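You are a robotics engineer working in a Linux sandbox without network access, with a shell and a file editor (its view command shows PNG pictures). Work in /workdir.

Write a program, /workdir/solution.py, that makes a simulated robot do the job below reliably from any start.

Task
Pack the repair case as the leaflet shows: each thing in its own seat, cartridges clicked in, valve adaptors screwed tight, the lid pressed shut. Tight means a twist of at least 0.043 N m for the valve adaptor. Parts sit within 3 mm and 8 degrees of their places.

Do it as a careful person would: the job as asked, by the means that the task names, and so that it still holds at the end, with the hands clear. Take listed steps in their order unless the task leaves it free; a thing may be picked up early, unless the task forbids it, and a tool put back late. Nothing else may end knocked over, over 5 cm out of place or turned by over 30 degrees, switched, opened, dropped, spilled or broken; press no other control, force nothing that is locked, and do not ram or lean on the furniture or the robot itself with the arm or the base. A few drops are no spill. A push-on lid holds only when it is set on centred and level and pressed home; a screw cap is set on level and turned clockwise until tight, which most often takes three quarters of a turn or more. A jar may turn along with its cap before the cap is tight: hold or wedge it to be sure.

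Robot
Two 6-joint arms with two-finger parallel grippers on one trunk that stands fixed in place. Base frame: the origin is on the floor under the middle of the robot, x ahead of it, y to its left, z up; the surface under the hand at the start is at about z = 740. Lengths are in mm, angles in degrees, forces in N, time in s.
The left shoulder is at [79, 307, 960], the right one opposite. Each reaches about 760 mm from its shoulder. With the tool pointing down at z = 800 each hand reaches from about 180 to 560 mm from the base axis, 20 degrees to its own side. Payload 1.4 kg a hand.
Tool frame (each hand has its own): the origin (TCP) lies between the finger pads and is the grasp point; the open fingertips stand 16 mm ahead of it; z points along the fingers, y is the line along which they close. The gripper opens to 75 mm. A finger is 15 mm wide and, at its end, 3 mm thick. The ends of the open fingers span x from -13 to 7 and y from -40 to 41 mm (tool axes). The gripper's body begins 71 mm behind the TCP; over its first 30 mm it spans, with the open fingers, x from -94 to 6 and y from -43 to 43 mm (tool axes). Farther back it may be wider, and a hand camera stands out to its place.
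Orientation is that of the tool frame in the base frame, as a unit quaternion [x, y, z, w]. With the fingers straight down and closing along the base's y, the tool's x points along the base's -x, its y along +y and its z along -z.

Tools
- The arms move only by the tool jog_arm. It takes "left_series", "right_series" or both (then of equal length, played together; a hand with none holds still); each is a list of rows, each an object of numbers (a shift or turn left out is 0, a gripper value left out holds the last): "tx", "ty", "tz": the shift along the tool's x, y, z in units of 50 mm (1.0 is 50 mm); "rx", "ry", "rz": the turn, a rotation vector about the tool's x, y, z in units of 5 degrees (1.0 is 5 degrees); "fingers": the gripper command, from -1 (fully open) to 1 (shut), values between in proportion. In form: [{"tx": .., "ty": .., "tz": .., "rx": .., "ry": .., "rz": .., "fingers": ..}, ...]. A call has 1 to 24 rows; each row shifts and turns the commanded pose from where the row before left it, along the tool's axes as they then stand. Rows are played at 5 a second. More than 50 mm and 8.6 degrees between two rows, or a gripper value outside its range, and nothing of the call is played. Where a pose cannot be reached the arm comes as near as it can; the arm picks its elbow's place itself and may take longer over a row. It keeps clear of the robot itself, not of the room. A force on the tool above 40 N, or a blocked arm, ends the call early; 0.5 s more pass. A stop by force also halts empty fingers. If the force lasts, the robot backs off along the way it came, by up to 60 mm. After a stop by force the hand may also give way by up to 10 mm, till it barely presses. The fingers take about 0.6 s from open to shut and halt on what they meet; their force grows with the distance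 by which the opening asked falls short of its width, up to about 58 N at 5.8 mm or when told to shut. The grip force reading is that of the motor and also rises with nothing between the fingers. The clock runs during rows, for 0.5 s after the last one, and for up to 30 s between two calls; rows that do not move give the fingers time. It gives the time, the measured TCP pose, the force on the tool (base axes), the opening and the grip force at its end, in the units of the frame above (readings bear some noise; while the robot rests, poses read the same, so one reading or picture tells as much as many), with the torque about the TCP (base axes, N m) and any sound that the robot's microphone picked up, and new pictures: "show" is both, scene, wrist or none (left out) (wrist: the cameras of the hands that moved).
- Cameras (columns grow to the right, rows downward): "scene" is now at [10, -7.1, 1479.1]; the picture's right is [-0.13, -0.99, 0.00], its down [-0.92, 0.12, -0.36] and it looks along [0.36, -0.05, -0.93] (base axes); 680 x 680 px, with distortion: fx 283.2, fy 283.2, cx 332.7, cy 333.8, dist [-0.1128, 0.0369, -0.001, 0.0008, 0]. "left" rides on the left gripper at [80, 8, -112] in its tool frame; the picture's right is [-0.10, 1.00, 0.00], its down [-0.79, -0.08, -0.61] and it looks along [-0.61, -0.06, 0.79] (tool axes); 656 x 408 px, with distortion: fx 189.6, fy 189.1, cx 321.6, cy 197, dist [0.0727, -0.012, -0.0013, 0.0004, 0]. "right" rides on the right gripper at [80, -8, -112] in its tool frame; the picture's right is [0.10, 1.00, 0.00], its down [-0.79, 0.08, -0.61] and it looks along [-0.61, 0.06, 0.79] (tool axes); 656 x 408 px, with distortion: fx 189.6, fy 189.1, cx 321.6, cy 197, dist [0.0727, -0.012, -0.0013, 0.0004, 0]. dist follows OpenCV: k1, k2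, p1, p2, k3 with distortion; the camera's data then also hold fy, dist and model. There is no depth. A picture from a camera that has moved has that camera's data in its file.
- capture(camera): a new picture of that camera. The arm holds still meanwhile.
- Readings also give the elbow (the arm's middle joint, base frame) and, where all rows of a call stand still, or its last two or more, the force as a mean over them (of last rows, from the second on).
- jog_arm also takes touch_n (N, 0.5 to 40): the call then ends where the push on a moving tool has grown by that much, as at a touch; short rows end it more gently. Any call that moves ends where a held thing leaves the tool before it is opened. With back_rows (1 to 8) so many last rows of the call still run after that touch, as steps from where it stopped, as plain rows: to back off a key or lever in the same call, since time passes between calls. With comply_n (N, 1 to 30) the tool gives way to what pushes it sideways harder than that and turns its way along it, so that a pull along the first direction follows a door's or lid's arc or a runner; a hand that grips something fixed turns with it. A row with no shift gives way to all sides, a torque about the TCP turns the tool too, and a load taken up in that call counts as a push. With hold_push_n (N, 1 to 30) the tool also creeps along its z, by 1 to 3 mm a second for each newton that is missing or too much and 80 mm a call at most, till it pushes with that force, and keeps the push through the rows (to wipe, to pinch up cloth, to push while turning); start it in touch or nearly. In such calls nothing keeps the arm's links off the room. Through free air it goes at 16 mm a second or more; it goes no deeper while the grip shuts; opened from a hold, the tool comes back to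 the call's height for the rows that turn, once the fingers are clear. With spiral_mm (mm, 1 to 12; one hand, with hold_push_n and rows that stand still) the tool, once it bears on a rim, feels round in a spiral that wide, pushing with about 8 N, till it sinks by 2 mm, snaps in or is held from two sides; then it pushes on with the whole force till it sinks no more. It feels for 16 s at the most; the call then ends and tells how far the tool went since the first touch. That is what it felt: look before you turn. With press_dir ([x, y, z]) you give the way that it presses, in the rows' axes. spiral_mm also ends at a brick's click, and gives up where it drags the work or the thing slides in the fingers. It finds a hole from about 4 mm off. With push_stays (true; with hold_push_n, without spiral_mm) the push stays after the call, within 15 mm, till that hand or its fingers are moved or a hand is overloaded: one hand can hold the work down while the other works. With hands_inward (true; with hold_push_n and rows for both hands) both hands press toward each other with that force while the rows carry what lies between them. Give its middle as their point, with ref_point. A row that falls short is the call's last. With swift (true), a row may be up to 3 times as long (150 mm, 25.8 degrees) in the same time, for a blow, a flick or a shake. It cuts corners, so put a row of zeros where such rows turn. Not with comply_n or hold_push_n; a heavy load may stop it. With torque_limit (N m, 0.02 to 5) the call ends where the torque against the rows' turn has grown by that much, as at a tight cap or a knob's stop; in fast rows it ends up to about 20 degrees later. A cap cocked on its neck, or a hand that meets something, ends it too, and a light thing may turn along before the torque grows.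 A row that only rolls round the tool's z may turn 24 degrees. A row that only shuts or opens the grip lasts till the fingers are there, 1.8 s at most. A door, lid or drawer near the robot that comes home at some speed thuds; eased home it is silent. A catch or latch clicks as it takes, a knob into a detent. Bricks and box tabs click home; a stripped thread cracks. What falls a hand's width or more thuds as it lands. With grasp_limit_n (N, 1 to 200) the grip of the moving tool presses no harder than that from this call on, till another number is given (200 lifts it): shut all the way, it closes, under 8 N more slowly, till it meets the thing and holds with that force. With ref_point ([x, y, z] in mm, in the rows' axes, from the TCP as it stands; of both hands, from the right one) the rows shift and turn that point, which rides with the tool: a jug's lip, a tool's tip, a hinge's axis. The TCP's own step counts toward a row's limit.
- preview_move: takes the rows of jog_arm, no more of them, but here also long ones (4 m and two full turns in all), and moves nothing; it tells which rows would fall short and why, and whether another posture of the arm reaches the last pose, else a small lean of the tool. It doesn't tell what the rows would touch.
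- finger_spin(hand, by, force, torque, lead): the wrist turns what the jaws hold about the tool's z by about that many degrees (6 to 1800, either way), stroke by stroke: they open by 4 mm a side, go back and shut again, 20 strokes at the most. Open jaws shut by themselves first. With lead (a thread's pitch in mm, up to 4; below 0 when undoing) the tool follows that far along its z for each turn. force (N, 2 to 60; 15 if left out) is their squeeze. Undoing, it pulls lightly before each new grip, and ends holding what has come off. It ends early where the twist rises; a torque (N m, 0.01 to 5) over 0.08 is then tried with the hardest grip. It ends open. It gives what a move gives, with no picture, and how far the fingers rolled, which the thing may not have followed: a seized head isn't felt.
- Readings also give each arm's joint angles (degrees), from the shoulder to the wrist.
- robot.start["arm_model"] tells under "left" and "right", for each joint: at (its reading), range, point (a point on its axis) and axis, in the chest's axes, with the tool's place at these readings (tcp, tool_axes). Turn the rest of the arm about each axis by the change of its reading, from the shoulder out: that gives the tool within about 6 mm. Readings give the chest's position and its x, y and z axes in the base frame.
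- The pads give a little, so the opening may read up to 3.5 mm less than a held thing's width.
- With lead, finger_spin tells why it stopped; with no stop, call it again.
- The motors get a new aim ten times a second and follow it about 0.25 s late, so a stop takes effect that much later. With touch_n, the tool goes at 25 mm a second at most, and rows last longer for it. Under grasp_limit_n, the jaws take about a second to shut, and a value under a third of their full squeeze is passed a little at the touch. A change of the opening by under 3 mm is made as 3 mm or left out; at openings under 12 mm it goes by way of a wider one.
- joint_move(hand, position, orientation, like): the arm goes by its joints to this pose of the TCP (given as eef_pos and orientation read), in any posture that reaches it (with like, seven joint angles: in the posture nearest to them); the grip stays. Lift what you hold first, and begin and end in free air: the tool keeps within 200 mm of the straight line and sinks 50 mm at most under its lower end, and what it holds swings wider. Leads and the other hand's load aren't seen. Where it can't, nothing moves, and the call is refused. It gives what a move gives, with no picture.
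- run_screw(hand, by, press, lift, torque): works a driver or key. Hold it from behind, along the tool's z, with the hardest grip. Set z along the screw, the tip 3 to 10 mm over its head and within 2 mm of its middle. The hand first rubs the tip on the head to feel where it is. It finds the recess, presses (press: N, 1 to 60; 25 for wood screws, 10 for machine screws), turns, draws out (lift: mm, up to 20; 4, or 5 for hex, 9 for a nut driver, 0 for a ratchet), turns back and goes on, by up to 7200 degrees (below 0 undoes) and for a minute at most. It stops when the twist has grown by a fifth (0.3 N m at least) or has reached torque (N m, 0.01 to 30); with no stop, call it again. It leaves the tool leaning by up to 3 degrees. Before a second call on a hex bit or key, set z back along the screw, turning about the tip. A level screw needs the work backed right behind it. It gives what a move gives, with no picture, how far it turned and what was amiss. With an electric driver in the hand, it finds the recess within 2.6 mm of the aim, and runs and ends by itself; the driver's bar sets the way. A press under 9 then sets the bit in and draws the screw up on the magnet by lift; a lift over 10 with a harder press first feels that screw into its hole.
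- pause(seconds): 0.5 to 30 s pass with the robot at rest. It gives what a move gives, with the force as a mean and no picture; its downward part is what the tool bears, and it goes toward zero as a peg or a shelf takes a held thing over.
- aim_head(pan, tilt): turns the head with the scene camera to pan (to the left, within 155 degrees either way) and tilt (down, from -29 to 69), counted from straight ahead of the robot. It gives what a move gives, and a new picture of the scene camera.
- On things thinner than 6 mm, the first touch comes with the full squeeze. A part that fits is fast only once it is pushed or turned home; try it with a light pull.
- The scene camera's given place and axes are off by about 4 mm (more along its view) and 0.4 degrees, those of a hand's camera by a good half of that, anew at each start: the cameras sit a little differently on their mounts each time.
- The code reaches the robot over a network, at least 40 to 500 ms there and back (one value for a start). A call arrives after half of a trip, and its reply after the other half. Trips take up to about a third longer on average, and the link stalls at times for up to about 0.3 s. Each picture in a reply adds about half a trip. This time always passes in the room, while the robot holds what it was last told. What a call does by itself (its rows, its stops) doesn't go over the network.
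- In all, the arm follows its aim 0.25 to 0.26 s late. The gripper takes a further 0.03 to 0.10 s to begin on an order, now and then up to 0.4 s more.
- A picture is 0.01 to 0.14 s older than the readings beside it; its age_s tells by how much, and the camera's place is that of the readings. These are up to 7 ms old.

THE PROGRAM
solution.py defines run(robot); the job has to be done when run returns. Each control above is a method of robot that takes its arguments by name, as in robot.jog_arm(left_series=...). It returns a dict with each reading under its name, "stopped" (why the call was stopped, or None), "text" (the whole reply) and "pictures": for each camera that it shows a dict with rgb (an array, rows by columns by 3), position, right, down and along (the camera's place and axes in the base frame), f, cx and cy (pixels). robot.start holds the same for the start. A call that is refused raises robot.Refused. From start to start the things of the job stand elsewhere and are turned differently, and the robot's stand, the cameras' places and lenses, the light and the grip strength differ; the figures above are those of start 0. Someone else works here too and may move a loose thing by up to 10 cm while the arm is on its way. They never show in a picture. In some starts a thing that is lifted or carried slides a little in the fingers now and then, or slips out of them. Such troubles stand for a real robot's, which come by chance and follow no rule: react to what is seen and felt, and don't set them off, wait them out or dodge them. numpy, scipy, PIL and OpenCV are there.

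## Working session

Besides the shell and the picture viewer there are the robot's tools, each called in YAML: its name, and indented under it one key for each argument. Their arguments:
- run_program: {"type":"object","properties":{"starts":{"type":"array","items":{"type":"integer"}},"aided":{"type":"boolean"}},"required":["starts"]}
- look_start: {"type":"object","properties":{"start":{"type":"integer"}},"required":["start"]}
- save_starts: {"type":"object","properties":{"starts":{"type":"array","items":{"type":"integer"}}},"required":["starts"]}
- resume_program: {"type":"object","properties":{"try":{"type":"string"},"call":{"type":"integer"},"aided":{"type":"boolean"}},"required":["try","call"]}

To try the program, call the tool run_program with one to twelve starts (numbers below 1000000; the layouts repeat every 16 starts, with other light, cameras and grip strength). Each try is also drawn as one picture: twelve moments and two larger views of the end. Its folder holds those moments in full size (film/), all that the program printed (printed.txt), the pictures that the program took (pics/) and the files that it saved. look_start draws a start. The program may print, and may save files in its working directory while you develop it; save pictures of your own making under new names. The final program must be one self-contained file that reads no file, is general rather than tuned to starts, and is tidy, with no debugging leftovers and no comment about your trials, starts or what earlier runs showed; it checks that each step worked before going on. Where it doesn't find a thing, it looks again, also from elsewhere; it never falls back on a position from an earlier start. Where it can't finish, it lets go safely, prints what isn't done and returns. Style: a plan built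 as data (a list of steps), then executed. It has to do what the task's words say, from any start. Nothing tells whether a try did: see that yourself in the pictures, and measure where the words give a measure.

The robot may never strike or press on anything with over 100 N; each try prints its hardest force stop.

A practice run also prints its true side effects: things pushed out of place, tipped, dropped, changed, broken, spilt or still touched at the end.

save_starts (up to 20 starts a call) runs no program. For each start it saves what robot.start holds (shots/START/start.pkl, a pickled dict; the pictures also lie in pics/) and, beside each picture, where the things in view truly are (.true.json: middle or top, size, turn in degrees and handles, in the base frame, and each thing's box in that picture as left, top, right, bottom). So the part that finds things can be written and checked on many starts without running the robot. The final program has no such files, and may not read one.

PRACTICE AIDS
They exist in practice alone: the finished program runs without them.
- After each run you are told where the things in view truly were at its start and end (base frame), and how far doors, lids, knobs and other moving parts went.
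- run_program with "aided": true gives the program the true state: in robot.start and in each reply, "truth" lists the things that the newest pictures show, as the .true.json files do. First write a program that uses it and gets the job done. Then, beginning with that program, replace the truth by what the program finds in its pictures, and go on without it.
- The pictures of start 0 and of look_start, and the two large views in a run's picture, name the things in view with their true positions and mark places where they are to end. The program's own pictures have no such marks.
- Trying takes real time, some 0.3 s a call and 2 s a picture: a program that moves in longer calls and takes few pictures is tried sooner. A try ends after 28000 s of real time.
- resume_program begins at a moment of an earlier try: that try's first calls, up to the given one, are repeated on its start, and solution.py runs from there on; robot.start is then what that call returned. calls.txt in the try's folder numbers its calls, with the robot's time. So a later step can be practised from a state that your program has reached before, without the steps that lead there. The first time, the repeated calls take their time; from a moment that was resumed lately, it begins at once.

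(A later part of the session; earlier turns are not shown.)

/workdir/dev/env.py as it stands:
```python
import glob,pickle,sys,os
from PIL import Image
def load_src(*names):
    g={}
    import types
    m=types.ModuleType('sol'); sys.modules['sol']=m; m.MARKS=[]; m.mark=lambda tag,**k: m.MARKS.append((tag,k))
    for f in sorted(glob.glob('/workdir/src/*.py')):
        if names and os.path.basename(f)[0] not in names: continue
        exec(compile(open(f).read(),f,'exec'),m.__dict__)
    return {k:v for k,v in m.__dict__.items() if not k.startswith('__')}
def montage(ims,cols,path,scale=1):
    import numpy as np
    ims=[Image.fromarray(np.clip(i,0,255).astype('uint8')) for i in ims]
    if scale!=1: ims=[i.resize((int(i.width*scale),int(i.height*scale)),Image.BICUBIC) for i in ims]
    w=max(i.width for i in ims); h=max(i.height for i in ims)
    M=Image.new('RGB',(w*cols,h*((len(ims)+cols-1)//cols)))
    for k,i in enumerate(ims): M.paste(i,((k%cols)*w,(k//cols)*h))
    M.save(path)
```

```bash
cd /workdir && cat src/h_arm.py src/i_room.py
```

```text
# ---------------------------------------------------------------- the arms

FINGER = loft([(z, back, front, 0.3, thick) for z, back, front, thick in (
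    (15, -5.3, 2, 1.1), (12.5, -7.2, 6.8, 2), (3.9, -15.2, 5.5, 4.8), (-9, -24, 5, 7.2),
    (-26, -35, 6, 12.8), (-46, -50, 6, 21.6), (-59, -59, 7, 24))], (50, 50, 50), 8).moved(shift(z=1))
PALM = joined([box((-94, 12), (-64, 64), (-104, -57), BLACK, 12), box((-80, -6), (-36, 36), (-190, -104), BLACK, 12)])
FULL_OPENING = 75.0
PINCH = np.array([-1.0, 0.0, 7.5])
LINE_OF_SIGHT = np.array([-0.56, 0, 0.83])
SHOULDER, ROLL = 1, 5
SHOULDER_ALONE = np.eye(6)[SHOULDER]
TRAIL = {1: np.array([0.5, 1.4, 0.7, 0.85, 0.85, 0.83]), -1: np.array([0.5, 2.1, 1.08, 0.98, 0.8, 0.83])}
TRAIL_GROWTH = {1: 0.9, -1: 2.4}
ROW_GRAIN = np.array([0.1, 0.1, 0.1, 0.01, 0.01, 0.01])
FIRM_PUSH = 7.0
STEADY_ELBOW = 50.0
KICK_GAIN = np.array([1.5, 1.5, 1.5, 2.7, 2.8, 2.6])
USUAL_PLAY = np.array([0.25, 0.0, 0.0, 0.2, 0.2, 0.1])
STIFFNESS = np.array([80.0, 80.0, 80.0, 10.0, 10.0, 10.0])


def fingers_mesh(opening):
    one = FINGER.moved(shift(y=opening / 2))
    return joined([one, one.moved(np.diag([1.0, -1, 1, 1]))])


class Arm:
    """One arm. `joints` are its true angles as far as they are known; `motors` are the readings it was told to reach."""

    def __init__(self, robot, side):
        self.robot, self.side = robot, side
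        self.offsets, self.slack, self.play = np.zeros(6), np.zeros(6), USUAL_PLAY
        self.chest, self.frame, self.local_frames = np.eye(4), np.eye(4), []
        self.load, self.parked = None, False
        self.readings = read_joints(side, robot.start)
        self.lose_step()
        self.mount = inverse(tool_pose(side, self.readings)) @ Picture(robot.start["pictures"][side]).camera
        self.note(robot.start)

    @property
    def joints(self):
        return self.readings + self.slack + self.offsets

    @property
    def tool(self):
        return self.tool_at(self.joints)

    @property
    def tip_height(self):
        return lowest(self.tool, finger_spots(self.opening))

    def tool_at(self, joints):
        return self.frame @ tool_pose(self.side, joints)

    def solve(self, tools, least_elbow=0.0):
        return joints_for(self.side, inverse(self.frame) @ tools, least_elbow)

    def crowding(self, tools, spots):
        """How far tool poses have to move ahead for the robot, going by its own readings, to hold some spots clear of its deck."""
        x, y, z = np.moveaxis(carry(tool_pose(self.side, self.solve(tools) - self.offsets), spots), -1, 0)
        return np.where((790 < z) & (z < 861) & (np.abs(y) < 450), 170 - x, 0).max(-1, initial=0)

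    def upward(self, tool, heights):
        """The tool at growing heights over a pose, on a way that bends round the deck."""
        tools = shift(z=heights) @ tool
        return shift(np.maximum.accumulate(self.crowding(tools, finger_spots(self.opening)))) @ tools

    def correct(self, change):
        """Take in that the hand, hereabouts, truly is elsewhere by a change of pose."""
        self.frame = change @ self.frame
        self.local_frames.insert(0, (self.tool[:2, 3], self.frame))

    def deepen(self, depth):
        """Take in that the camera truly sits lower over the fingertips, along its line of sight to them."""
        self.mount = pose(depth * LINE_OF_SIGHT / LINE_OF_SIGHT[2]) @ self.mount

    def recall_frame(self, place):
        """Use the correction that was last made near a place, if there is one."""
        self.frame = next((frame for spot, frame in self.local_frames if norm(spot - place[:2]) < 110), self.chest)

    def note(self, reply):
        readings = read_joints(self.side, reply)
        self.slack = np.clip(self.slack + self.readings - readings, -self.play / 2, self.play / 2)
        self.readings, self.opening, self.reply = readings, reply[self.side + "_width"], reply
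        if self.load and any(sound in str(reply.get("heard")) for sound in ("snap", "click")):
            self.load.thing.seat = self.load.catch
        return reply

    def call(self, control, **arguments):
        try:
            return self.note(getattr(self.robot, control)(**arguments))
        except self.robot.Refused as refusal:
            raise Trouble(f"the robot refused {control}: {refusal}") from refusal

    def lose_step(self):
        self.motors, self.aim, self.in_step = self.readings, tool_pose(self.side, self.readings), False

    def regain_step(self):
        """Give the motors a known aim again. The hand has to be in free air."""
        if not self.in_step:
            angles = np.clip(self.readings, JOINT_RANGE[0] + 1, JOINT_RANGE[1] - 1)
            aim = tool_pose(self.side, angles)
            self.call("joint_move", hand=self.side, position=aim[:3, 3].tolist(), like=np.insert(angles, 2, 0).tolist(),
                      orientation=Rotation.from_matrix(aim[:3, :3]).as_quat().tolist())
            self.motors, self.aim, self.in_step = angles, aim, True

    def jog(self, rows, **options):
        reply = self.call("jog_arm", **{self.side + "_series": rows}, **options)
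        if reply["stopped"] or any(words in reply["text"] for words in ("out of reach", "would meet")):
            self.lose_step()
            return False
        return True

    def send(self, aims, moving=True, **options):
        """Take the aim of the moving joints through true angles, one set a row. Tells whether all were played.

        The aim also bears the weight of what is held. The robot rounds each row, so the rows are rounded here.
        """
        aims = np.where(moving, np.clip(np.asarray(aims) - self.offsets, *JOINT_RANGE), self.motors)
        self.motors, rows = aims[-1], []
        if self.load:
            aims = aims + [self.bend(angles + self.offsets, self.load.foot, [0, 0, self.load.thing.kind.weight]) for angles in aims]
        for target in tool_pose(self.side, aims):
            whole = to_six(inverse(self.aim) @ target)
            for left in range(math.ceil(max(norm(whole[:3]) / 48, norm(whole[3:]) / 8.3, 0.1)), 0, -1):
                step = np.rint(to_six(inverse(self.aim) @ target) / left / ROW_GRAIN) * ROW_GRAIN
                rows.append(dict(zip(("tx", "ty", "tz", "rx", "ry", "rz"), (step / [50, 50, 50, 5, 5, 5]).tolist())))
                self.aim = self.aim @ from_six(step)
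        return all(self.jog(rows[first:first + 24], **options) for first in range(0, len(rows), 24))

    def relax(self):
        """Stop pushing down on whatever is touched."""
        rest = self.joints - self.slack
        self.send([rest - 0.55 * self.friction(rest, -np.ones(6)) * SHOULDER_ALONE] * 2 + [rest])

    def friction(self, joints, ways):
        """How far the aim has to run ahead of joints that move the given ways. The shoulder's friction grows with the reach."""
        reach = norm((tool_pose(self.side, joints) @ [-44, 0, -120, 1])[..., :2] - arm_base(self.side)[:2]) / 440 - 1
        return np.where(ways > 0, *(TRAIL[way] + np.multiply.outer(reach, TRAIL_GROWTH[way] * SHOULDER_ALONE) for way in (1, -1)))

    def bend(self, joints, point, force):
        """How far the aim has to lie beyond the joints for a point of the tool to push with a force, in the base frame's axes."""
        return leverage(self.side, joints, point)[:3].T @ force * np.degrees(1) ** 2 / 1000 / STIFFNESS

    def follow(self, path, firmly=False, bearing=None, **options):
        """Move the joints along a path with the aim ahead by their friction, then let the aim rest on its end.

        On the way it may bear on something, with a point and a force. Firmly, the shoulder ends with a push on what is in the way.
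        """
        path = np.asarray(path)
        steps = np.diff(np.vstack([self.joints, path]), axis=0)
        ways = np.sign(steps) * (np.abs(steps) > 0.004)
        ends = path + ways * self.play / 2
        aims = ends + ways * self.friction(path, ways) + (np.array([self.bend(joints, *bearing) for joints in path]) if bearing else 0)
        push = SHOULDER_ALONE * self.bend(path[-1], PINCH, [0, 0, -FIRM_PUSH])
        last = aims[-1] + np.outer([0.5, 1, 1, 1] if firmly else [0, 0], push)
        return self.send([*aims, *last, ends[-1]], ways.any(0) | bool(bearing) | (firmly * SHOULDER_ALONE > 0), **options)

    def glide(self, goal, pace=4.0, **options):
        """Move the tool straight to a pose, by about `pace` mm a row."""
        start = self.tool
        whole = to_six(inverse(start) @ goal)
        count = max(5, math.ceil(max(norm(whole[:3]), 4 * norm(whole[3:])) / pace))
        shares = np.linspace(0, 1, count + 1)[1:]
        return self.follow(self.solve(np.array([between(start, goal, share * (1.6 - 0.6 * share)) for share in shares])), **options)

    def lift(self, height, pace=4.0):
        """Raise the tool, drawing it in where the arm would else be stretched so far that it trembles."""
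        joints = self.solve(self.upward(self.tool, [height])[0], min(self.joints[2] + height / 4, STEADY_ELBOW))
        return self.glide(self.tool_at(joints), pace)

    def nudge(self, change, extra):
        """Turn some joints by a little, each with a short kick that frees it from its friction. Tells which have stuck."""
        ways, before = np.sign(change), self.readings
        wanted = np.abs(change + self.slack + ways * self.play / 2)
        kick = self.friction(before, ways) + 0.2 + extra + np.minimum(KICK_GAIN * wanted, wanted + 1.6)
        self.send(before + self.offsets + ways * [kick, wanted], ways != 0)
        return ways * (self.readings - before) < 0.3 * wanted * np.abs(ways)

    def change_to(self, point, goal, yaw=None):
        """The turns of the shoulder and the wrist that bring a point of the tool to a place, and the tool to a heading."""
        change, count = np.zeros(6), 3 if yaw is None else 4
        used, wanted = [SHOULDER, 3, 4, ROLL][:count], [0, 1, 2, 5][:count]
        for _ in range(3):
            tool = self.tool_at(self.joints + change)
            miss = np.append(goal - carry(tool, point), wrapped((yaw or 0) - yaw_of(tool, 1)))[:count]
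            slope = leverage(self.side, self.joints + change, point)[np.ix_(wanted, used)]
            change[used] += np.linalg.solve(slope.T @ slope + 0.02 * np.eye(count), slope.T @ miss)
        return change

    def trim(self, point, goal, yaw=None, aside=0.4, high=np.inf, tries=6):
        """Set the wrist so that the shoulder alone would take a point of the tool to a place; the shoulder
        follows if the point is farther than `high` from it. Returns how far aside it was aimed at first."""
        levers, misses, extra = norm(leverage(self.side, self.joints, point)[:3].T), [], np.zeros(6)
        margins = np.array([np.inf, high / levers[SHOULDER], np.inf, aside / levers[3], aside / levers[4], 0.25 * aside + 0.1])
        for _ in range(tries):
            change = self.change_to(point, goal, yaw)
            misses.append(norm((change * np.maximum(levers, 1))[3:]))
            change = np.clip(change, -3, 3) * (np.abs(change) > margins)
            if not (change.any() and self.in_step):
                break
            extra = np.where(self.nudge(change, extra), extra + 0.25, extra / 2)
        return misses[0]

    def sink(self, point, gap, depth=0.0, firmly=False):
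        """Lower a point of the tool by `gap` with the shoulder alone, then straight on by `depth`."""
        slope = leverage(self.side, self.joints, point)
        first, second = SHOULDER_ALONE * -gap / slope[2, SHOULDER], np.zeros(6)
        second[[SHOULDER, 3, 4]] = np.linalg.solve(slope[:3, [SHOULDER, 3, 4]], [0, 0, -depth])
        second *= np.abs(second) > 0.15
        shares = np.linspace(0, 1, 5)[1:, None]
        return self.follow(self.joints + np.vstack([first * shares] + [first + second * shares] * bool(depth)), firmly)

    def wrist_turns(self, joints, point, way):
        """The turns of the wrist alone that move a point of the tool sideways, and how far it rises with them."""
        slope = leverage(self.side, joints, point)[:, 3:]
        turns = np.linalg.solve(slope[[0, 1, 5]], [*way[:2], 0])
        return np.array([0, 0, 0, *turns]), slope[2] @ turns

    def shove(self, point, way):
        """Move a point of the tool sideways with the wrist alone, which gives way to what it meets."""
        return self.follow(self.joints + np.outer(np.linspace(0.2, 1, 5), self.wrist_turns(self.joints, point, way)[0]))

    def raised(self, tool, gap):
        """The pose from which the shoulder alone lowers the tool by `gap`, to the given pose."""
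        joints = self.solve(tool)
        return self.tool_at(joints + SHOULDER_ALONE * gap / leverage(self.side, joints)[2, SHOULDER])

    def touch_down(self, point, gap):
        """Lower a point of the tool till the hand rests on something, about `gap` below. Tells whether it does."""
        for stroke in (max(gap, 1), 1, 1):
            before = carry(self.tool, point)[2]
            self.sink(point, stroke, firmly=True)
            if before - carry(self.tool, point)[2] < stroke + 4:
                self.relax()
                return self.in_step
        return False

    def press(self, point, force, rows=4):
        """Push down with a point of the tool and let off again."""
        bend = self.bend(self.joints, point, [0, 0, -force])
        self.send(self.joints - self.slack + np.outer(np.minimum(np.arange(1, rows + 3) / rows, 1), bend))
        if self.in_step:
            start = self.joints - self.slack
            self.send([start + bend / 2, start, start])

    def open_to(self, opening):
        if abs(opening - self.opening) > 2:
            self.jog([{"fingers": float(np.clip(1 - 2 * opening / FULL_OPENING, -1, 1))}])

    def shut(self, force):
        self.jog([{"fingers": 1.0}] + [{"tx": 0.0}] * 3, grasp_limit_n=force)

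    def look(self, with_fingers=False):
        """A picture from the hand's camera, with the hand itself blanked out."""
        self.jog([{"tx": 0.0}], show="wrist")
        picture = Picture(self.reply["pictures"][self.side])
        picture.camera = self.tool @ self.mount
        parts = [PALM] if with_fingers else [PALM, fingers_mesh(self.opening)]
        return picture.without([part.moved(self.tool) for part in parts], 1)
# ---------------------------------------------------------------- room to move

MAP_CORNER, MAP_SHAPE = np.array([-100, -1000]), (2000, 1200)
DECK = box((-100, 162), (-440, 440), (790, 855), BLACK, 40)
CAMERA_BOX = box((-15, 15), (-22, 22), (-23, 1), BLACK, 10).moved(shift(80, 0, -112) @ turn_y(-37.6))


def spots_on(mesh, spacing):
    """Points that cover a mesh about evenly."""
    points = np.concatenate([mesh.corners(), mesh.quads.mean(1), ((mesh.quads + np.roll(mesh.quads, 1, 1)) / 2).reshape(-1, 3)])
    return points[np.unique(np.rint(points / spacing), axis=0, return_index=True)[1]]


BODY_SPOTS = spots_on(joined([box((-94, 8), (-48, 48), (-101, -69), BLACK, 12), box((-86, -2), (-60, 60), (-190, -101), BLACK, 12),
                              box((8, 70), (-12, 12), (-112, -102), BLACK, 12), CAMERA_BOX]), 20)
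FINGER_SPOTS = np.vstack([spots_on(FINGER.only(FINGER.quads[..., 2].min(1) > 0), 2.5), spots_on(FINGER, 10)])


def finger_spots(opening):
    one = carry(shift(y=np.asarray(opening) / 2), FINGER_SPOTS)
    return np.concatenate([one, one * [1, -1, 1]], -2)


def lowest(frame, points):
    """How high the lowest of some points is over the bench."""
    return carry(frame, points)[..., 2].min(-1) - BENCH_Z


def on_map(image, points):
    """A map's values under points of the base frame."""
    columns, rows = np.moveaxis(np.clip(points[..., :2] - MAP_CORNER + 0.5, 0, np.array(MAP_SHAPE[::-1]) - 1).astype(int), -1, 0)
    return image[rows, columns]


class Terrain:
    """How high things stand over the bench, widened by a small and by a large margin."""

    def __init__(self, fixtures, meshes):
        heights = fixtures.copy()
        for mesh in meshes:
            stamp(heights, mesh, MAP_CORNER, base=BENCH_Z)
        self.tight, self.loose = (cv2.dilate(heights, np.ones((size, size), np.uint8)) for size in (3, 25))

    def room(self, points, tight=False):
        """The least height of each set of points over what is under them."""
        return (points[..., 2] - BENCH_Z - on_map(self.tight if tight else self.loose, points)).min(-1)


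def paced(side, corners, pace):
    """Joint angles through the given ones, spaced for about `pace` mm a row."""
    tools = tool_pose(side, corners)
    lengths = np.maximum(norm(np.diff(tools[:, :3, 3], axis=0)), 4 * np.abs(np.diff(corners, axis=0)).max(1)) + 1e-6
    marks = np.concatenate([[0], np.cumsum(lengths)])
    shares = np.linspace(0, 1, 4 + math.ceil(marks[-1] / pace))[1:]
    eased = shares - np.sin(2 * np.pi * shares) / (2 * np.pi) * min(0.7, 0.2 + 4 / len(shares))
    return np.column_stack([np.interp(eased * marks[-1], marks, angles) for angles in corners.T])


def route(arm, goal, spots, terrain, margin=22.0):
    """Joint angles up, across and down to a tool pose, as low as is safe, or None."""
    start, elbow = arm.tool, min(arm.joints[2], arm.solve(goal)[2], STEADY_ELBOW)
    for level in np.arange(min(start[2, 3], goal[2, 3]), 1120, 12):
        rise, fall = (arm.upward(end, np.linspace(0, max(level - end[2, 3], 0), 8)) for end in (start, goal))
        across = arm.tool_at(np.linspace(*arm.solve(np.array([rise[-1], fall[-1]]), elbow), 48))
        across[:, 2, 3] = np.linspace(rise[-1, 2, 3], fall[-1, 2, 3], 48)
        joints = np.clip(arm.solve(np.concatenate([rise, across, fall[::-1]]), elbow), JOINT_RANGE[0] + 2, JOINT_RANGE[1] - 2)
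        if terrain.room(carry(arm.tool_at(joints[7:-7]), spots)).min() > margin:
            return joints
    return None


def parking(side):
    return shift(170, -520 * SIGNS[side], 1010) @ turn_z(-50 * SIGNS[side]) @ DOWN
```

```bash
cd /workdir && cat src/k_grasp.py src/k_reach.py src/l_bench.py
```

```text
# ---------------------------------------------------------------- choosing grasps

TILT_STEP = 7.5
RELAY_COST = 6.0
HOVER = 42.0


def grasps_of(kind):
    """Tool poses in a thing's frame, in rows of growing tilt, and what each costs."""
    steps = 18 if kind.topples else 7
    along, side = np.array(kind.holds).T[..., None]
    tilt = TILT_STEP * np.arange(-steps, steps + 1)
    grasps = shift(along) @ turn_z(side) @ turn_y(-tilt) @ DOWN @ pose(-PINCH)
    tips = carry(grasps, FINGER_SPOTS)[..., 2].min(-1)
    height = np.where(np.abs(tilt) < 55, kind.tips - tips, kind.tips + 5)
    return shift(z=height) @ grasps, np.abs(along) / 12 + 2 * (side == 90) + 0 * tilt


def grounded(tools, opening, ledge):
    """Tool poses raised or lowered till the fingertips touch the bench, or a ledge over it."""
    return shift(z=ledge - lowest(tools, finger_spots(opening))) @ tools


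def skimming(tools, opening, terrain):
    """Tool poses raised or lowered till the fingers, open and closing, just clear the case's floor and what stands on it."""
    room = [terrain.room(carry(tools, finger_spots(opening - less)), True) for less in (0, 6, 12)]
    return shift(z=1 - np.min([*room, lowest(tools, finger_spots(opening)) - FLOOR], axis=0)) @ tools


def leaning(kind, corner, lengthwise, crosswise):
    """A thing's pose, in its own frame, when it is tipped up about a corner of its underside."""
    pivot = pose(corner * kind.size / 2)
    return pivot @ turn_y(corner[0] * lengthwise) @ turn_x(-corner[1] * crosswise) @ inverse(pivot)


def trembling(elbow):
    """The cost of a stretched arm."""
    return (np.maximum(STEADY_ELBOW + 6 - elbow, 0) / 9) ** 2


def rated(arm, tools, opening, terrain, leeway=0.0):
    """How awkward tool poses are for an arm, for rough and for fine work: infinite where it does not get there or meets something.

    A stretched arm trembles, and a camera that looks from the side does not tell how far off a thing is.
    """
    cost = np.full((2, *tools.shape[:-2]), np.inf)
    fit = (tools[..., 2, 2] < -0.6) & (np.abs(tools[..., 2, 1]) < 0.2)
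    near = fit & (tools[..., 0, 3] < 270)
    fit[near] = arm.crowding(tools[near], np.vstack([BODY_SPOTS, finger_spots(np.max(opening) + 8)[::4]])) <= 2 * leeway
    slack = np.minimum(*(joint_room(arm.solve(shift(z=z) @ tools[fit])) for z in (0, HOVER))) + leeway
    fit[fit], slack = slack > 3.5, slack[slack > 3.5]
    body, elbow = terrain.room(carry(tools[fit], BODY_SPOTS)) + leeway, arm.solve(tools[fit])[:, 2]
    opening = np.broadcast_to(opening, fit.shape)[fit]
    snug, wide = (terrain.room(carry(tools[fit], finger_spots(opening + more)), tight=True) + 0.5 for more in (0, 8))
    rough = lean_of(tools[fit] @ DOWN) / 12 + 16 / slack + 25 / np.maximum(body, 2) + 1.5 * (wide < 0) - np.minimum(snug, 0)
    rough = np.where((body > 2) & (snug > -1.5 - 3 * leeway), rough + trembling(elbow), np.inf)
    slant = np.degrees(np.arccos(np.minimum(-tools[fit][:, 2, :3] @ LINE_OF_SIGHT, 1)))
    cost[:, fit] = rough, rough + 2 * trembling(elbow - 6) + (np.maximum(slant - 45, 0) / 6) ** 2
    return cost


def seat_costs(arm, kind, place, grasps, terrain, leeway=0.0):
    """How awkward it is to hold a thing in its seat, for each of its spins."""
    tools = place @ turn_z(np.reshape(kind.spins, (-1,) + (1,) * (grasps.ndim - 2))) @ grasps
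    lean = lean_of(tools @ DOWN)
    cost = rated(arm, tools, kind.width_for(grasps) + 5, terrain, leeway)[1] + (lean / 14) ** 2
    return np.where((kind is ADAPTOR) & (lean > 1 + 2 * leeway), np.inf, cost)


def seating_costs(arms, kind, place, terrain):
    """How awkward each grasp is for each arm at a seat."""
    return np.array([seat_costs(arm, kind, place, grasps_of(kind)[0], terrain).min(0) for arm in arms])


@dataclass
class Move:
    """Where an arm takes a thing and, unless it goes straight to its seat, where the tool sets it down and how it then rests."""
    cost: float
    arm: Arm
    take: np.ndarray
    leave: np.ndarray = None
    rest: np.ndarray = None


def plan_move(arms, thing, place, seating, terrain, rests, shunned=(), aside=False):
    """The next move on the cheapest way of a thing to its seat, by way of free places if need be or if it is to go aside."""
    kind = thing.kind
    grasps, grasp_cost = grasps_of(kind)
    spins, widths = turn_z(np.reshape(kind.spins, (-1, 1, 1))), kind.width_for(grasps)

    def table(arm, rest):
        tools = grounded(rest @ spins @ grasps, kind.width, kind.ledge)
        cost = grasp_cost
        if thing.astray and rest is thing.pose:
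            tools = skimming(tools, widths + 12, terrain)
            hold = lowest(thing.pose, kind.centre[None]) - lowest(tools, FINGER_SPOTS)
            cost = cost + (np.maximum(6 - hold, 0) / 2) ** 2
        cost = cost + rated(arm, tools, widths + 12, terrain)
        for other, tool in shunned:
            apart = to_six(inverse(tool) @ tools.reshape(-1, 4, 4)).reshape(*cost.shape[1:], 6)
            cost += 7 * (other is arm) * (norm(apart[..., :3]) < 30) * (norm(apart[..., 3:]) < 25)
        return cost.min(1), cost.argmin(1)

    def tables(rest):
        return map(np.array, zip(*(table(arm, rest) for arm in arms)))

    onward = np.stack([np.full_like(seating, np.inf), seating], 1)
    taking, take_spins = tables(thing.pose)
    if rests and (aside or (taking + onward).min() > seating.min() + RELAY_COST + 3):
        costs, rest_spins = map(np.array, zip(*map(tables, rests)))
        leans = np.arange(-2, 3) if kind is ADAPTOR else np.arange(-1, 2) if kind.topples else np.arange(1)
        tilts = np.clip(np.arange(costs.shape[-1])[:, None] + leans, 0, costs.shape[-1] - 1)
        detour = np.array([norm(rest[:2, 3] - thing.pose[:2, 3]) + norm(rest[:2, 3] - place[:2, 3]) for rest in rests]) / 400
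        leaving = costs[:, :, 0][..., tilts] + 0.8 * np.abs(leans) + RELAY_COST + detour[:, None, None, None, None]
        for _ in range(3):
            by_way = leaving + (costs + onward).min((1, 2, 3, 4))[:, None, None, None, None]
            onward[:, 0] = by_way.min((0, 4))
    total = taking + onward + np.reshape([0, np.inf if aside else 0], (2, 1, 1))
    if np.isinf(total.min()):
        return None
    which, direct, hold, tilt = best = np.unravel_index(total.argmin(), total.shape)
    move = Move(total[best], arms[which], thing.pose @ spins[take_spins[best], 0, 0] @ grasps[hold, tilt])
    if not direct:
        rest, lean = np.unravel_index(by_way[:, which, hold, tilt].argmin(), (len(rests), len(leans)))
        tilt, move.rest = tilts[tilt, lean], rests[rest]
        move.leave = move.rest @ spins[rest_spins[rest, which, 0, hold, tilt], 0, 0] @ grasps[hold, tilt]
    return move


# ---------------------------------------------------------------- bringing things within reach

CASE_SPOTS = spots_on(CASE_SHELL.only(CASE_SHELL.normals[:, 2] > 0.5), 16) - [0, 0, 8]
RIM_SPOTS = CASE_SPOTS[(np.abs(CASE_SPOTS[:, :2]) > np.subtract(CASE_HALF, 8)).any(1)]


def reaches(points):
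    """How far points are from each arm's base."""
    return np.array([norm(points[..., :2] - arm_base(side)[:2]) for side in SIGNS])


def place_for_case(bench):
    """Where the case serves the arms best, counting what it takes to drag it there."""
    here = np.append(bench.case[:2, 3], yaw_of(bench.case))
    steps = np.vstack([np.zeros(3), np.mgrid[260:600:15, -360:361:15, -24:25:12].reshape(3, -1).T - here * [1, 1, 0]])
    x, y, yaw = np.moveaxis(here + np.linspace(0.2, 1, 5)[:, None, None] * steps, -1, 0)
    ways = shift(x, y, BENCH_Z) @ turn_z(yaw)
    sound = cv2.erode(np.uint8(bench.firm & (bench.fixtures == 0)), disc(6))
    cost = np.where(on_map(sound, carry(ways[-1], RIM_SPOTS)).all(1), 5 + norm(steps * [1, 1, 2.5]) / 50, np.inf)
    cost[(on_map(bench.fixtures, carry(ways, RIM_SPOTS[::3])) > 0).any((0, 2))] = np.inf
    for thing in bench.loose():
        inside = np.abs(carry(inverse(ways), spots_on(thing.bulk, 60))[..., :2]) < np.add(CASE_HALF, 20)
        cost += inside.all(3).any((0, 2)) * (40 if thing.kind is LID else 4.5)
    cost[0] = 0
    for kind in KINDS.values():
        for thing, seat in zip(bench.loose(kind), kind.seats[::-1]):
            places = carry(ways[-1], seat[None, :3, 3])[:, 0]
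            easy, leeway = {ADAPTOR: (450, 14), LID: (480, 35)}.get(kind, (450, 35))
            seating = (np.maximum(reaches(places) - easy, 0) / leeway) ** 2 + (np.maximum(245 - places[:, 0], 0) / 12) ** 2
            cost += (seating + np.minimum((np.maximum(reaches(thing.centre) - 470, 0) / 60) ** 2, RELAY_COST)[:, None]).min(0)
    return ways[-1, cost.argmin()]


def wall_grasps():
    """Tool poses in the case's frame that pinch its wall."""
    x, y = np.subtract(CASE_HALF, WALL_THICK / 2)
    places = [shift(along, side * y) for side in (-1, 1) for along in range(-120, 121, 20)]
    places += [shift(side * x, along) @ turn_z(90) for side in (-1, 1) for along in range(-60, 61, 20)]
    tools = np.array([place @ turn_z(side) @ turn_y(tilt) @ DOWN @ pose(-PINCH)
                      for place in places for side in (0, 180) for tilt in range(-40, 41, 10)])
    return shift(z=FLOOR + 1.5 - carry(tools, FINGER_SPOTS)[..., 2].min(-1)) @ tools


def plan_drag(arms, bench, goal):
    """An arm, a grasp of the case's wall, and how far toward a goal they get the case."""
    grasps, terrain, bare = wall_grasps(), bench.terrain(), Terrain(bench.fixtures, [])
    for end in (between(bench.case, goal, share) for share in (1, 0.6, 0.3)):
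        costs = np.array([rated(arm, bench.case @ grasps, 13, terrain)[0]
                          + sum(rated(arm, between(bench.case, end, share) @ grasps, 4, bare)[0] for share in (0.5, 1)) / 2
                          for arm in arms])
        if np.isfinite(costs).any():
            which, grasp = np.unravel_index(costs.argmin(), costs.shape)
            return arms[which], grasps[grasp], end
    raise Trouble("no hand can take hold of the case")


@dataclass
class Pull:
    """The fingers' opening, a fingertip, the tool's pose with it on a thing, and the way that it then draws the thing."""
    cost: float
    arm: Arm
    opening: float
    tip: np.ndarray
    tool: np.ndarray
    way: np.ndarray

    def sweep(self, thing):
        """Points that the hand and the thing pass through."""
        points = np.vstack([carry(self.tool, BODY_SPOTS), carry(self.tool, finger_spots(self.opening)[::3]), spots_on(thing.bulk, 12)])
        return (points + np.linspace(0, 1, 8)[:, None, None] * self.way).reshape(-1, 3)


def fingertip_holds(thing, outward):
    """An opening, and tool poses that rest the lower fingertip on a thing, each with that tip and the way it draws best."""
    size, opening = thing.kind.size, FULL_OPENING
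    places = carry(thing.pose, np.unique(np.mgrid[-1:2, -1:2, :1].reshape(3, -1).T * 0.26 * size * (size > 90), axis=0) + thing.kind.middle)
    places[:, 2] = BENCH_Z + on_map(Terrain(np.zeros(MAP_SHAPE, np.uint8), [thing.bulk]).tight, places)
    number, heading, tilt, roll = np.array(list(itertools.product(range(len(places)), range(-180, 180, 12), range(8, 77, 4), (-90, 90)))).T
    turns = turn_z(outward + heading) @ turn_y(-tilt) @ DOWN @ turn_z(roll)
    tips = np.column_stack([0 * roll, -np.sign(turns[:, 2, 1]) * (opening / 2 + 2.8), np.interp(tilt, [8, 50], [15, 11])])
    return opening, pose(places[number]) @ turns @ pose(-tips), tips, (places[number] - thing.centre)[:, :2] / 12


def handle_hooks(lid):
    """The same for both fingertips hooked over the lid's handle."""
    side, skew, tilt = np.array(list(itertools.product((-90, 90), range(-30, 31, 10), range(0, 53, 4)))).T
    behind, tips = lid.pose @ turn_z(side), np.tile([-1.0, 0, 15], (len(side), 1))
    tools = behind @ shift(17 + tilt / 2.5, 0, LID_TOP + 2) @ turn_z(skew) @ turn_y(-tilt) @ DOWN @ pose(-tips)
    return 40.0, tools, tips, -60 * behind[:, :2, 0]


def plan_pull(arm, bench, thing, clearing_cost):
    """The best way for an arm to draw a thing toward its easy reach with its fingertips, or None. What rolls is drawn lengthwise."""
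    def awkward(way):
        end = thing.centre + way
        return max(norm((end - base)[:2]) - 450, 0) / 12 + max(260 - end[0], 0) / 6 + max(30 - on_map(room, spots + way).min(), 0) / 3

    def strains(tools):
        return strain(arm, tools, terrain) + np.where(terrain.room(carry(tools, finger_spots(opening)[::5]), True) > 0, 0, np.inf)

    base, spots, terrain = arm_base(arm.side), spots_on(thing.bulk, 12), bench.terrain(*bench.loose())
    room = cv2.distanceTransform(np.uint8((terrain.tight == 0) & bench.firm), cv2.DIST_L2, 3)
    opening, tools, tips, leads = handle_hooks(thing) if thing.kind is LID else fingertip_holds(thing, angle_of(*(thing.centre - base)[1::-1]))
    cost, pulls, rolls = strains(tools), [], thing.lying or thing.kind is CARTRIDGE
    for angle, length in itertools.product(range(0, 360, 15), (50, 90, 130)):
        way = turn_z(yaw_of(thing.pose, 2 * thing.lying) + angle)[:3, 0] * length
        if awkward(way) < awkward(np.zeros(3)) - 2 and on_map(room, spots + np.multiply.outer([0.6, 1], way)[:, None]).all():
            total = cost + norm(leads) - leads @ way[:2] / length + awkward(way) + rolls * length * abs(math.sin(math.radians(angle)))
            total[np.isfinite(total)] += strains(pose(way) @ tools[np.isfinite(total)]) / 2
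            pull = Pull(total.min(), arm, opening, tips[total.argmin()], tools[total.argmin()], way)
            pull.cost += sum(clearing_cost for other in bench.in_the_way(pull.sweep(thing)) if other is not thing)
            pulls.append(pull)
    return min((pull for pull in pulls if np.isfinite(pull.cost)), key=lambda pull: pull.cost, default=None)


def strain(arm, tools, terrain):
    """How awkward tool poses are, at any lean."""
    joints = arm.solve(tools)
    slack, cost = joint_room(joints), np.full(tools.shape[:-2], np.inf)
    fit = slack > 3
    body = terrain.room(carry(tools[fit], BODY_SPOTS))
    cost[fit] = np.where(body > 4, lean_of(tools[fit] @ DOWN) / 15 + 16 / slack[fit] + 25 / np.maximum(body, 4), np.inf)
    return cost + trembling(joints[..., 2])


def stroke_steps(arm, tools, terrain):
    """For vertical tool poses all round, at growing headings, how many clockwise steps the arm can take from each."""
    fit = np.isfinite(rated(arm, tools, ADAPTOR.width + 9, terrain, 2.5)[0]) & (arm.solve(tools)[:, 2] > 32)
    fit &= joint_room(arm.solve(tools)) > 5
    return np.cumprod([np.roll(fit, step) for step in range(len(tools))], axis=0).sum(0) - 1


# ---------------------------------------------------------------- what is on the bench

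FIXTURE_SLOPE = 1.8


class Bench:
    """The case, the things and the fixtures, as they were last seen."""

    def __init__(self):
        self.case, self.things, self.formerly, self.disproved = None, [], [], []
        self.fixtures = np.zeros(MAP_SHAPE, np.uint8)
        self.firm, self.beyond, self.painters = np.zeros(MAP_SHAPE, bool), False, {}
        stamp(self.fixtures, DECK, MAP_CORNER, base=BENCH_Z)
        for side in SIGNS:
            cv2.circle(self.fixtures, (arm_base(side)[:2] - MAP_CORNER).astype(int).tolist(), 60, 255, -1)

    def survey(self, picture):
        """Learn from the head's picture where the case is, where the bench ends, and what tall things stand on it."""
        self.case = find_case(picture, paint_case)
        if self.case is None:
            raise Trouble("the case does not show")
        search = Search(picture, [CASE_SHELL.moved(self.case)])
        outline = cv2.convexHull(np.argwhere(search.top)[:, ::-1].astype(np.int32))
        within = cv2.fillConvexPoly(np.zeros(search.top.shape, np.uint8), outline, 1)
        intruding = (cv2.erode(within, disc(8)) > 0) & ~search.top & (np.cumsum(search.top, axis=1) > 12)
        heights = FIXTURE_SLOPE * COARSE * cv2.distanceTransform(np.uint8(~search.top), cv2.DIST_L2, 3)
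        heights = np.minimum(heights, 255).astype(np.uint8) * grown(intruding.astype(np.uint8), 6)
        self.fixtures = np.maximum(self.fixtures, cv2.resize(heights, MAP_SHAPE[::-1]))
        self.firm = cv2.resize(search.top.astype(np.uint8), MAP_SHAPE[::-1]) > 0
        self.beyond = grown(np.uint8(search.top), 16) == 0

    def loose(self, kind=None):
        return [thing for thing in self.things if thing.seat is None and kind in (None, thing.kind)]

    def packed(self):
        return [thing for thing in self.things if thing.seat is not None]

    def painter(self):
        """A function that paints the case with the things that are packed in it."""
        packed = tuple(self.packed())
        if packed not in self.painters:
            self.painters = {packed: case_painter(joined([CASE_MESH, *(thing.kind.mesh.moved(thing.seat) for thing in packed)]))}
        return self.painters[packed]

    def missing(self):
        return [kind for kind in KINDS.values() for _ in kind.seats[sum(thing.kind is kind for thing in self.things):]]

    def search(self, picture, known=()):
        packed = [thing.mesh for thing in self.packed()]
        return Search(picture, [CASE_SHELL.moved(self.case @ np.diag([1.05, 1.08, 1, 1])), *packed], self.beyond).pass_over(known)

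    def update(self, picture):
        """Find the loose things anew in the head's picture, and return the doubtful finds. Things at the rim of what
        it shows stay as they were known."""
        def in_plain_view(thing):
            return sample(plain, [(thing.centre[:2] - MAP_CORNER) / COARSE]).any()

        search = self.search(picture)
        plain = cv2.erode(search.top.astype(np.uint8), disc(4))
        self.formerly, self.things = self.loose(), self.packed()
        finds = search.things(self.missing())
        self.adopt(finds, SURE)
        self.adopt([Find(thing, thing.kind.mesh, likeness=1) for thing in self.formerly if not in_plain_view(thing)])
        return [find for find in finds if find.thing not in self.things and in_plain_view(find.thing)]

    def trust(self, find):
        """A find's likeness, raised where such a thing was known and lowered where a close look has not shown it."""
        def count(things):
            return sum(thing.kind is find.thing.kind and norm(thing.centre - find.thing.centre) < 18 for thing in things)

        return find.likeness + 0.05 * count(self.formerly) - 0.06 * count(self.disproved)

    def adopt(self, finds, least_trust=0.0):
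        """Take up the most trusted finds of things that are missing."""
        for find in sorted(finds, key=self.trust, reverse=True):
            if find.thing.kind in self.missing() and self.trust(find) > least_trust:
                self.things += [find.thing] * all(norm(other.centre - find.thing.centre) > 24 for other in self.things)

    def disprove(self, thing):
        self.things.remove(thing)
        self.disproved.append(thing)

    def follow_case(self, picture):
        """Find the case anew in the head's picture, unless it shows where it was."""
        found = match(picture, self.painter(), picture.view_of(self.case), [8, 8, 0.1, 0.05, 0.05, 3], (4, 2.5, 1.6, 1.0, 0.7))
        case = picture.camera @ found.view if found.score > 0.5 else find_case(picture, self.painter())
        mark("follow", score=found.score, change=None if case is None else to_six(inverse(self.case) @ case))
        if case is not None:
            self.move_case(case)

    def move_case(self, case):
        for thing in self.packed():
            thing.pose = case @ inverse(self.case) @ thing.pose
        self.case = case

    def backdrop(self, picture, *but):
        """What a picture would show of the case and of the things packed in it."""
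        image = np.zeros_like(picture.rgb) + BENCH_COLOUR
        packed = sorted((thing for thing in self.packed() if thing not in but), key=lambda thing: -norm(thing.centre - picture.camera[:3, 3]))
        case = paint_case(picture, picture.view_of(self.case), 2)
        if case is not None:
            image[case.window][case.cover > 0.5] = cv2.GaussianBlur(case.colour, (0, 0), 0.4)[case.cover > 0.5]
        for drawing in filter(None, (draw(picture, thing.mesh.moved(inverse(picture.camera))) for thing in packed)):
            image[drawing.window] = drawing.colour + (1 - drawing.cover[..., None]) * image[drawing.window]
        return image

    def meshes(self, *but):
        return [thing.mesh for thing in self.things if thing not in but]

    def terrain(self, *but):
        case = [] if self.case is None else [CASE_MESH.moved(self.case)]
        return Terrain(self.fixtures, case + [thing.bulk for thing in self.things if thing not in but])

    def in_the_way(self, points):
        """The loose things that come near some points."""
        def meets(thing):
            return (np.abs(carry(inverse(thing.pose), points) - thing.kind.middle) < thing.kind.size / 2 + 12).all(-1).any()

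        return list(filter(meets, self.loose()))

    def free_rests(self, thing, terrain, toward, kept_free=(), count=10):
        """Poses in which a thing has room on the bench, at places that are well within reach and spread out."""
        kind, spots = thing.kind, np.mgrid[250:540:20, -560:561:20].reshape(2, -1).T
        blocked = np.uint8((terrain.tight > 0) | ~self.firm)
        for point in kept_free:
            cv2.circle(blocked, (point[:2] - MAP_CORNER).astype(int).tolist(), 8, 1, -1)
        ways = [turn_z(yaw) @ rest for rest in kind.rests() for yaw in Thing(kind, rest).headings(30)]
        rests, reach = shift(*spots.T, BENCH_Z)[:, None] @ ways, reaches(spots)
        room = on_map(cv2.distanceTransform(1 - blocked, cv2.DIST_L2, 3), carry(rests, spots_on(kind.bulk, 24))).min(2) - 20
        cost = (norm(spots - thing.pose[:2, 3]) + norm(spots - toward[:2])) / 4 + np.abs(reach - 380).min(0) / 3
        cost = np.where((room > 0).any(1), cost - 2 * np.minimum(room, 30).mean(1), np.inf)
        chosen = []
        for number in range(count):
            best = (cost + number % 2 * 3 * np.maximum(reach.max(0) - 470, 0)).argmin()
            chosen += list(rests[best, (room[best] > 0) & np.isfinite(cost[best])])
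            cost[norm(spots - spots[best]) < 70] = np.inf
        return chosen
```

```bash
cd /workdir/dev && python3 show.py ../runs/026_start5 bring 2>&1 | cut -c1-220 | head -50
```

```text
begin56 kind=bring the case near | goal56 change=-122 -66 -12.0 place=425 15.0 | plan56 kind=glue pot cost=9.6 side=right tilt=.0 | thing60 0.86 [2.4 .0 -.1 .0 -.0 -.0] | touch63 rise=.6 elbow=107 lean=.1 | thing64 0.80 
```

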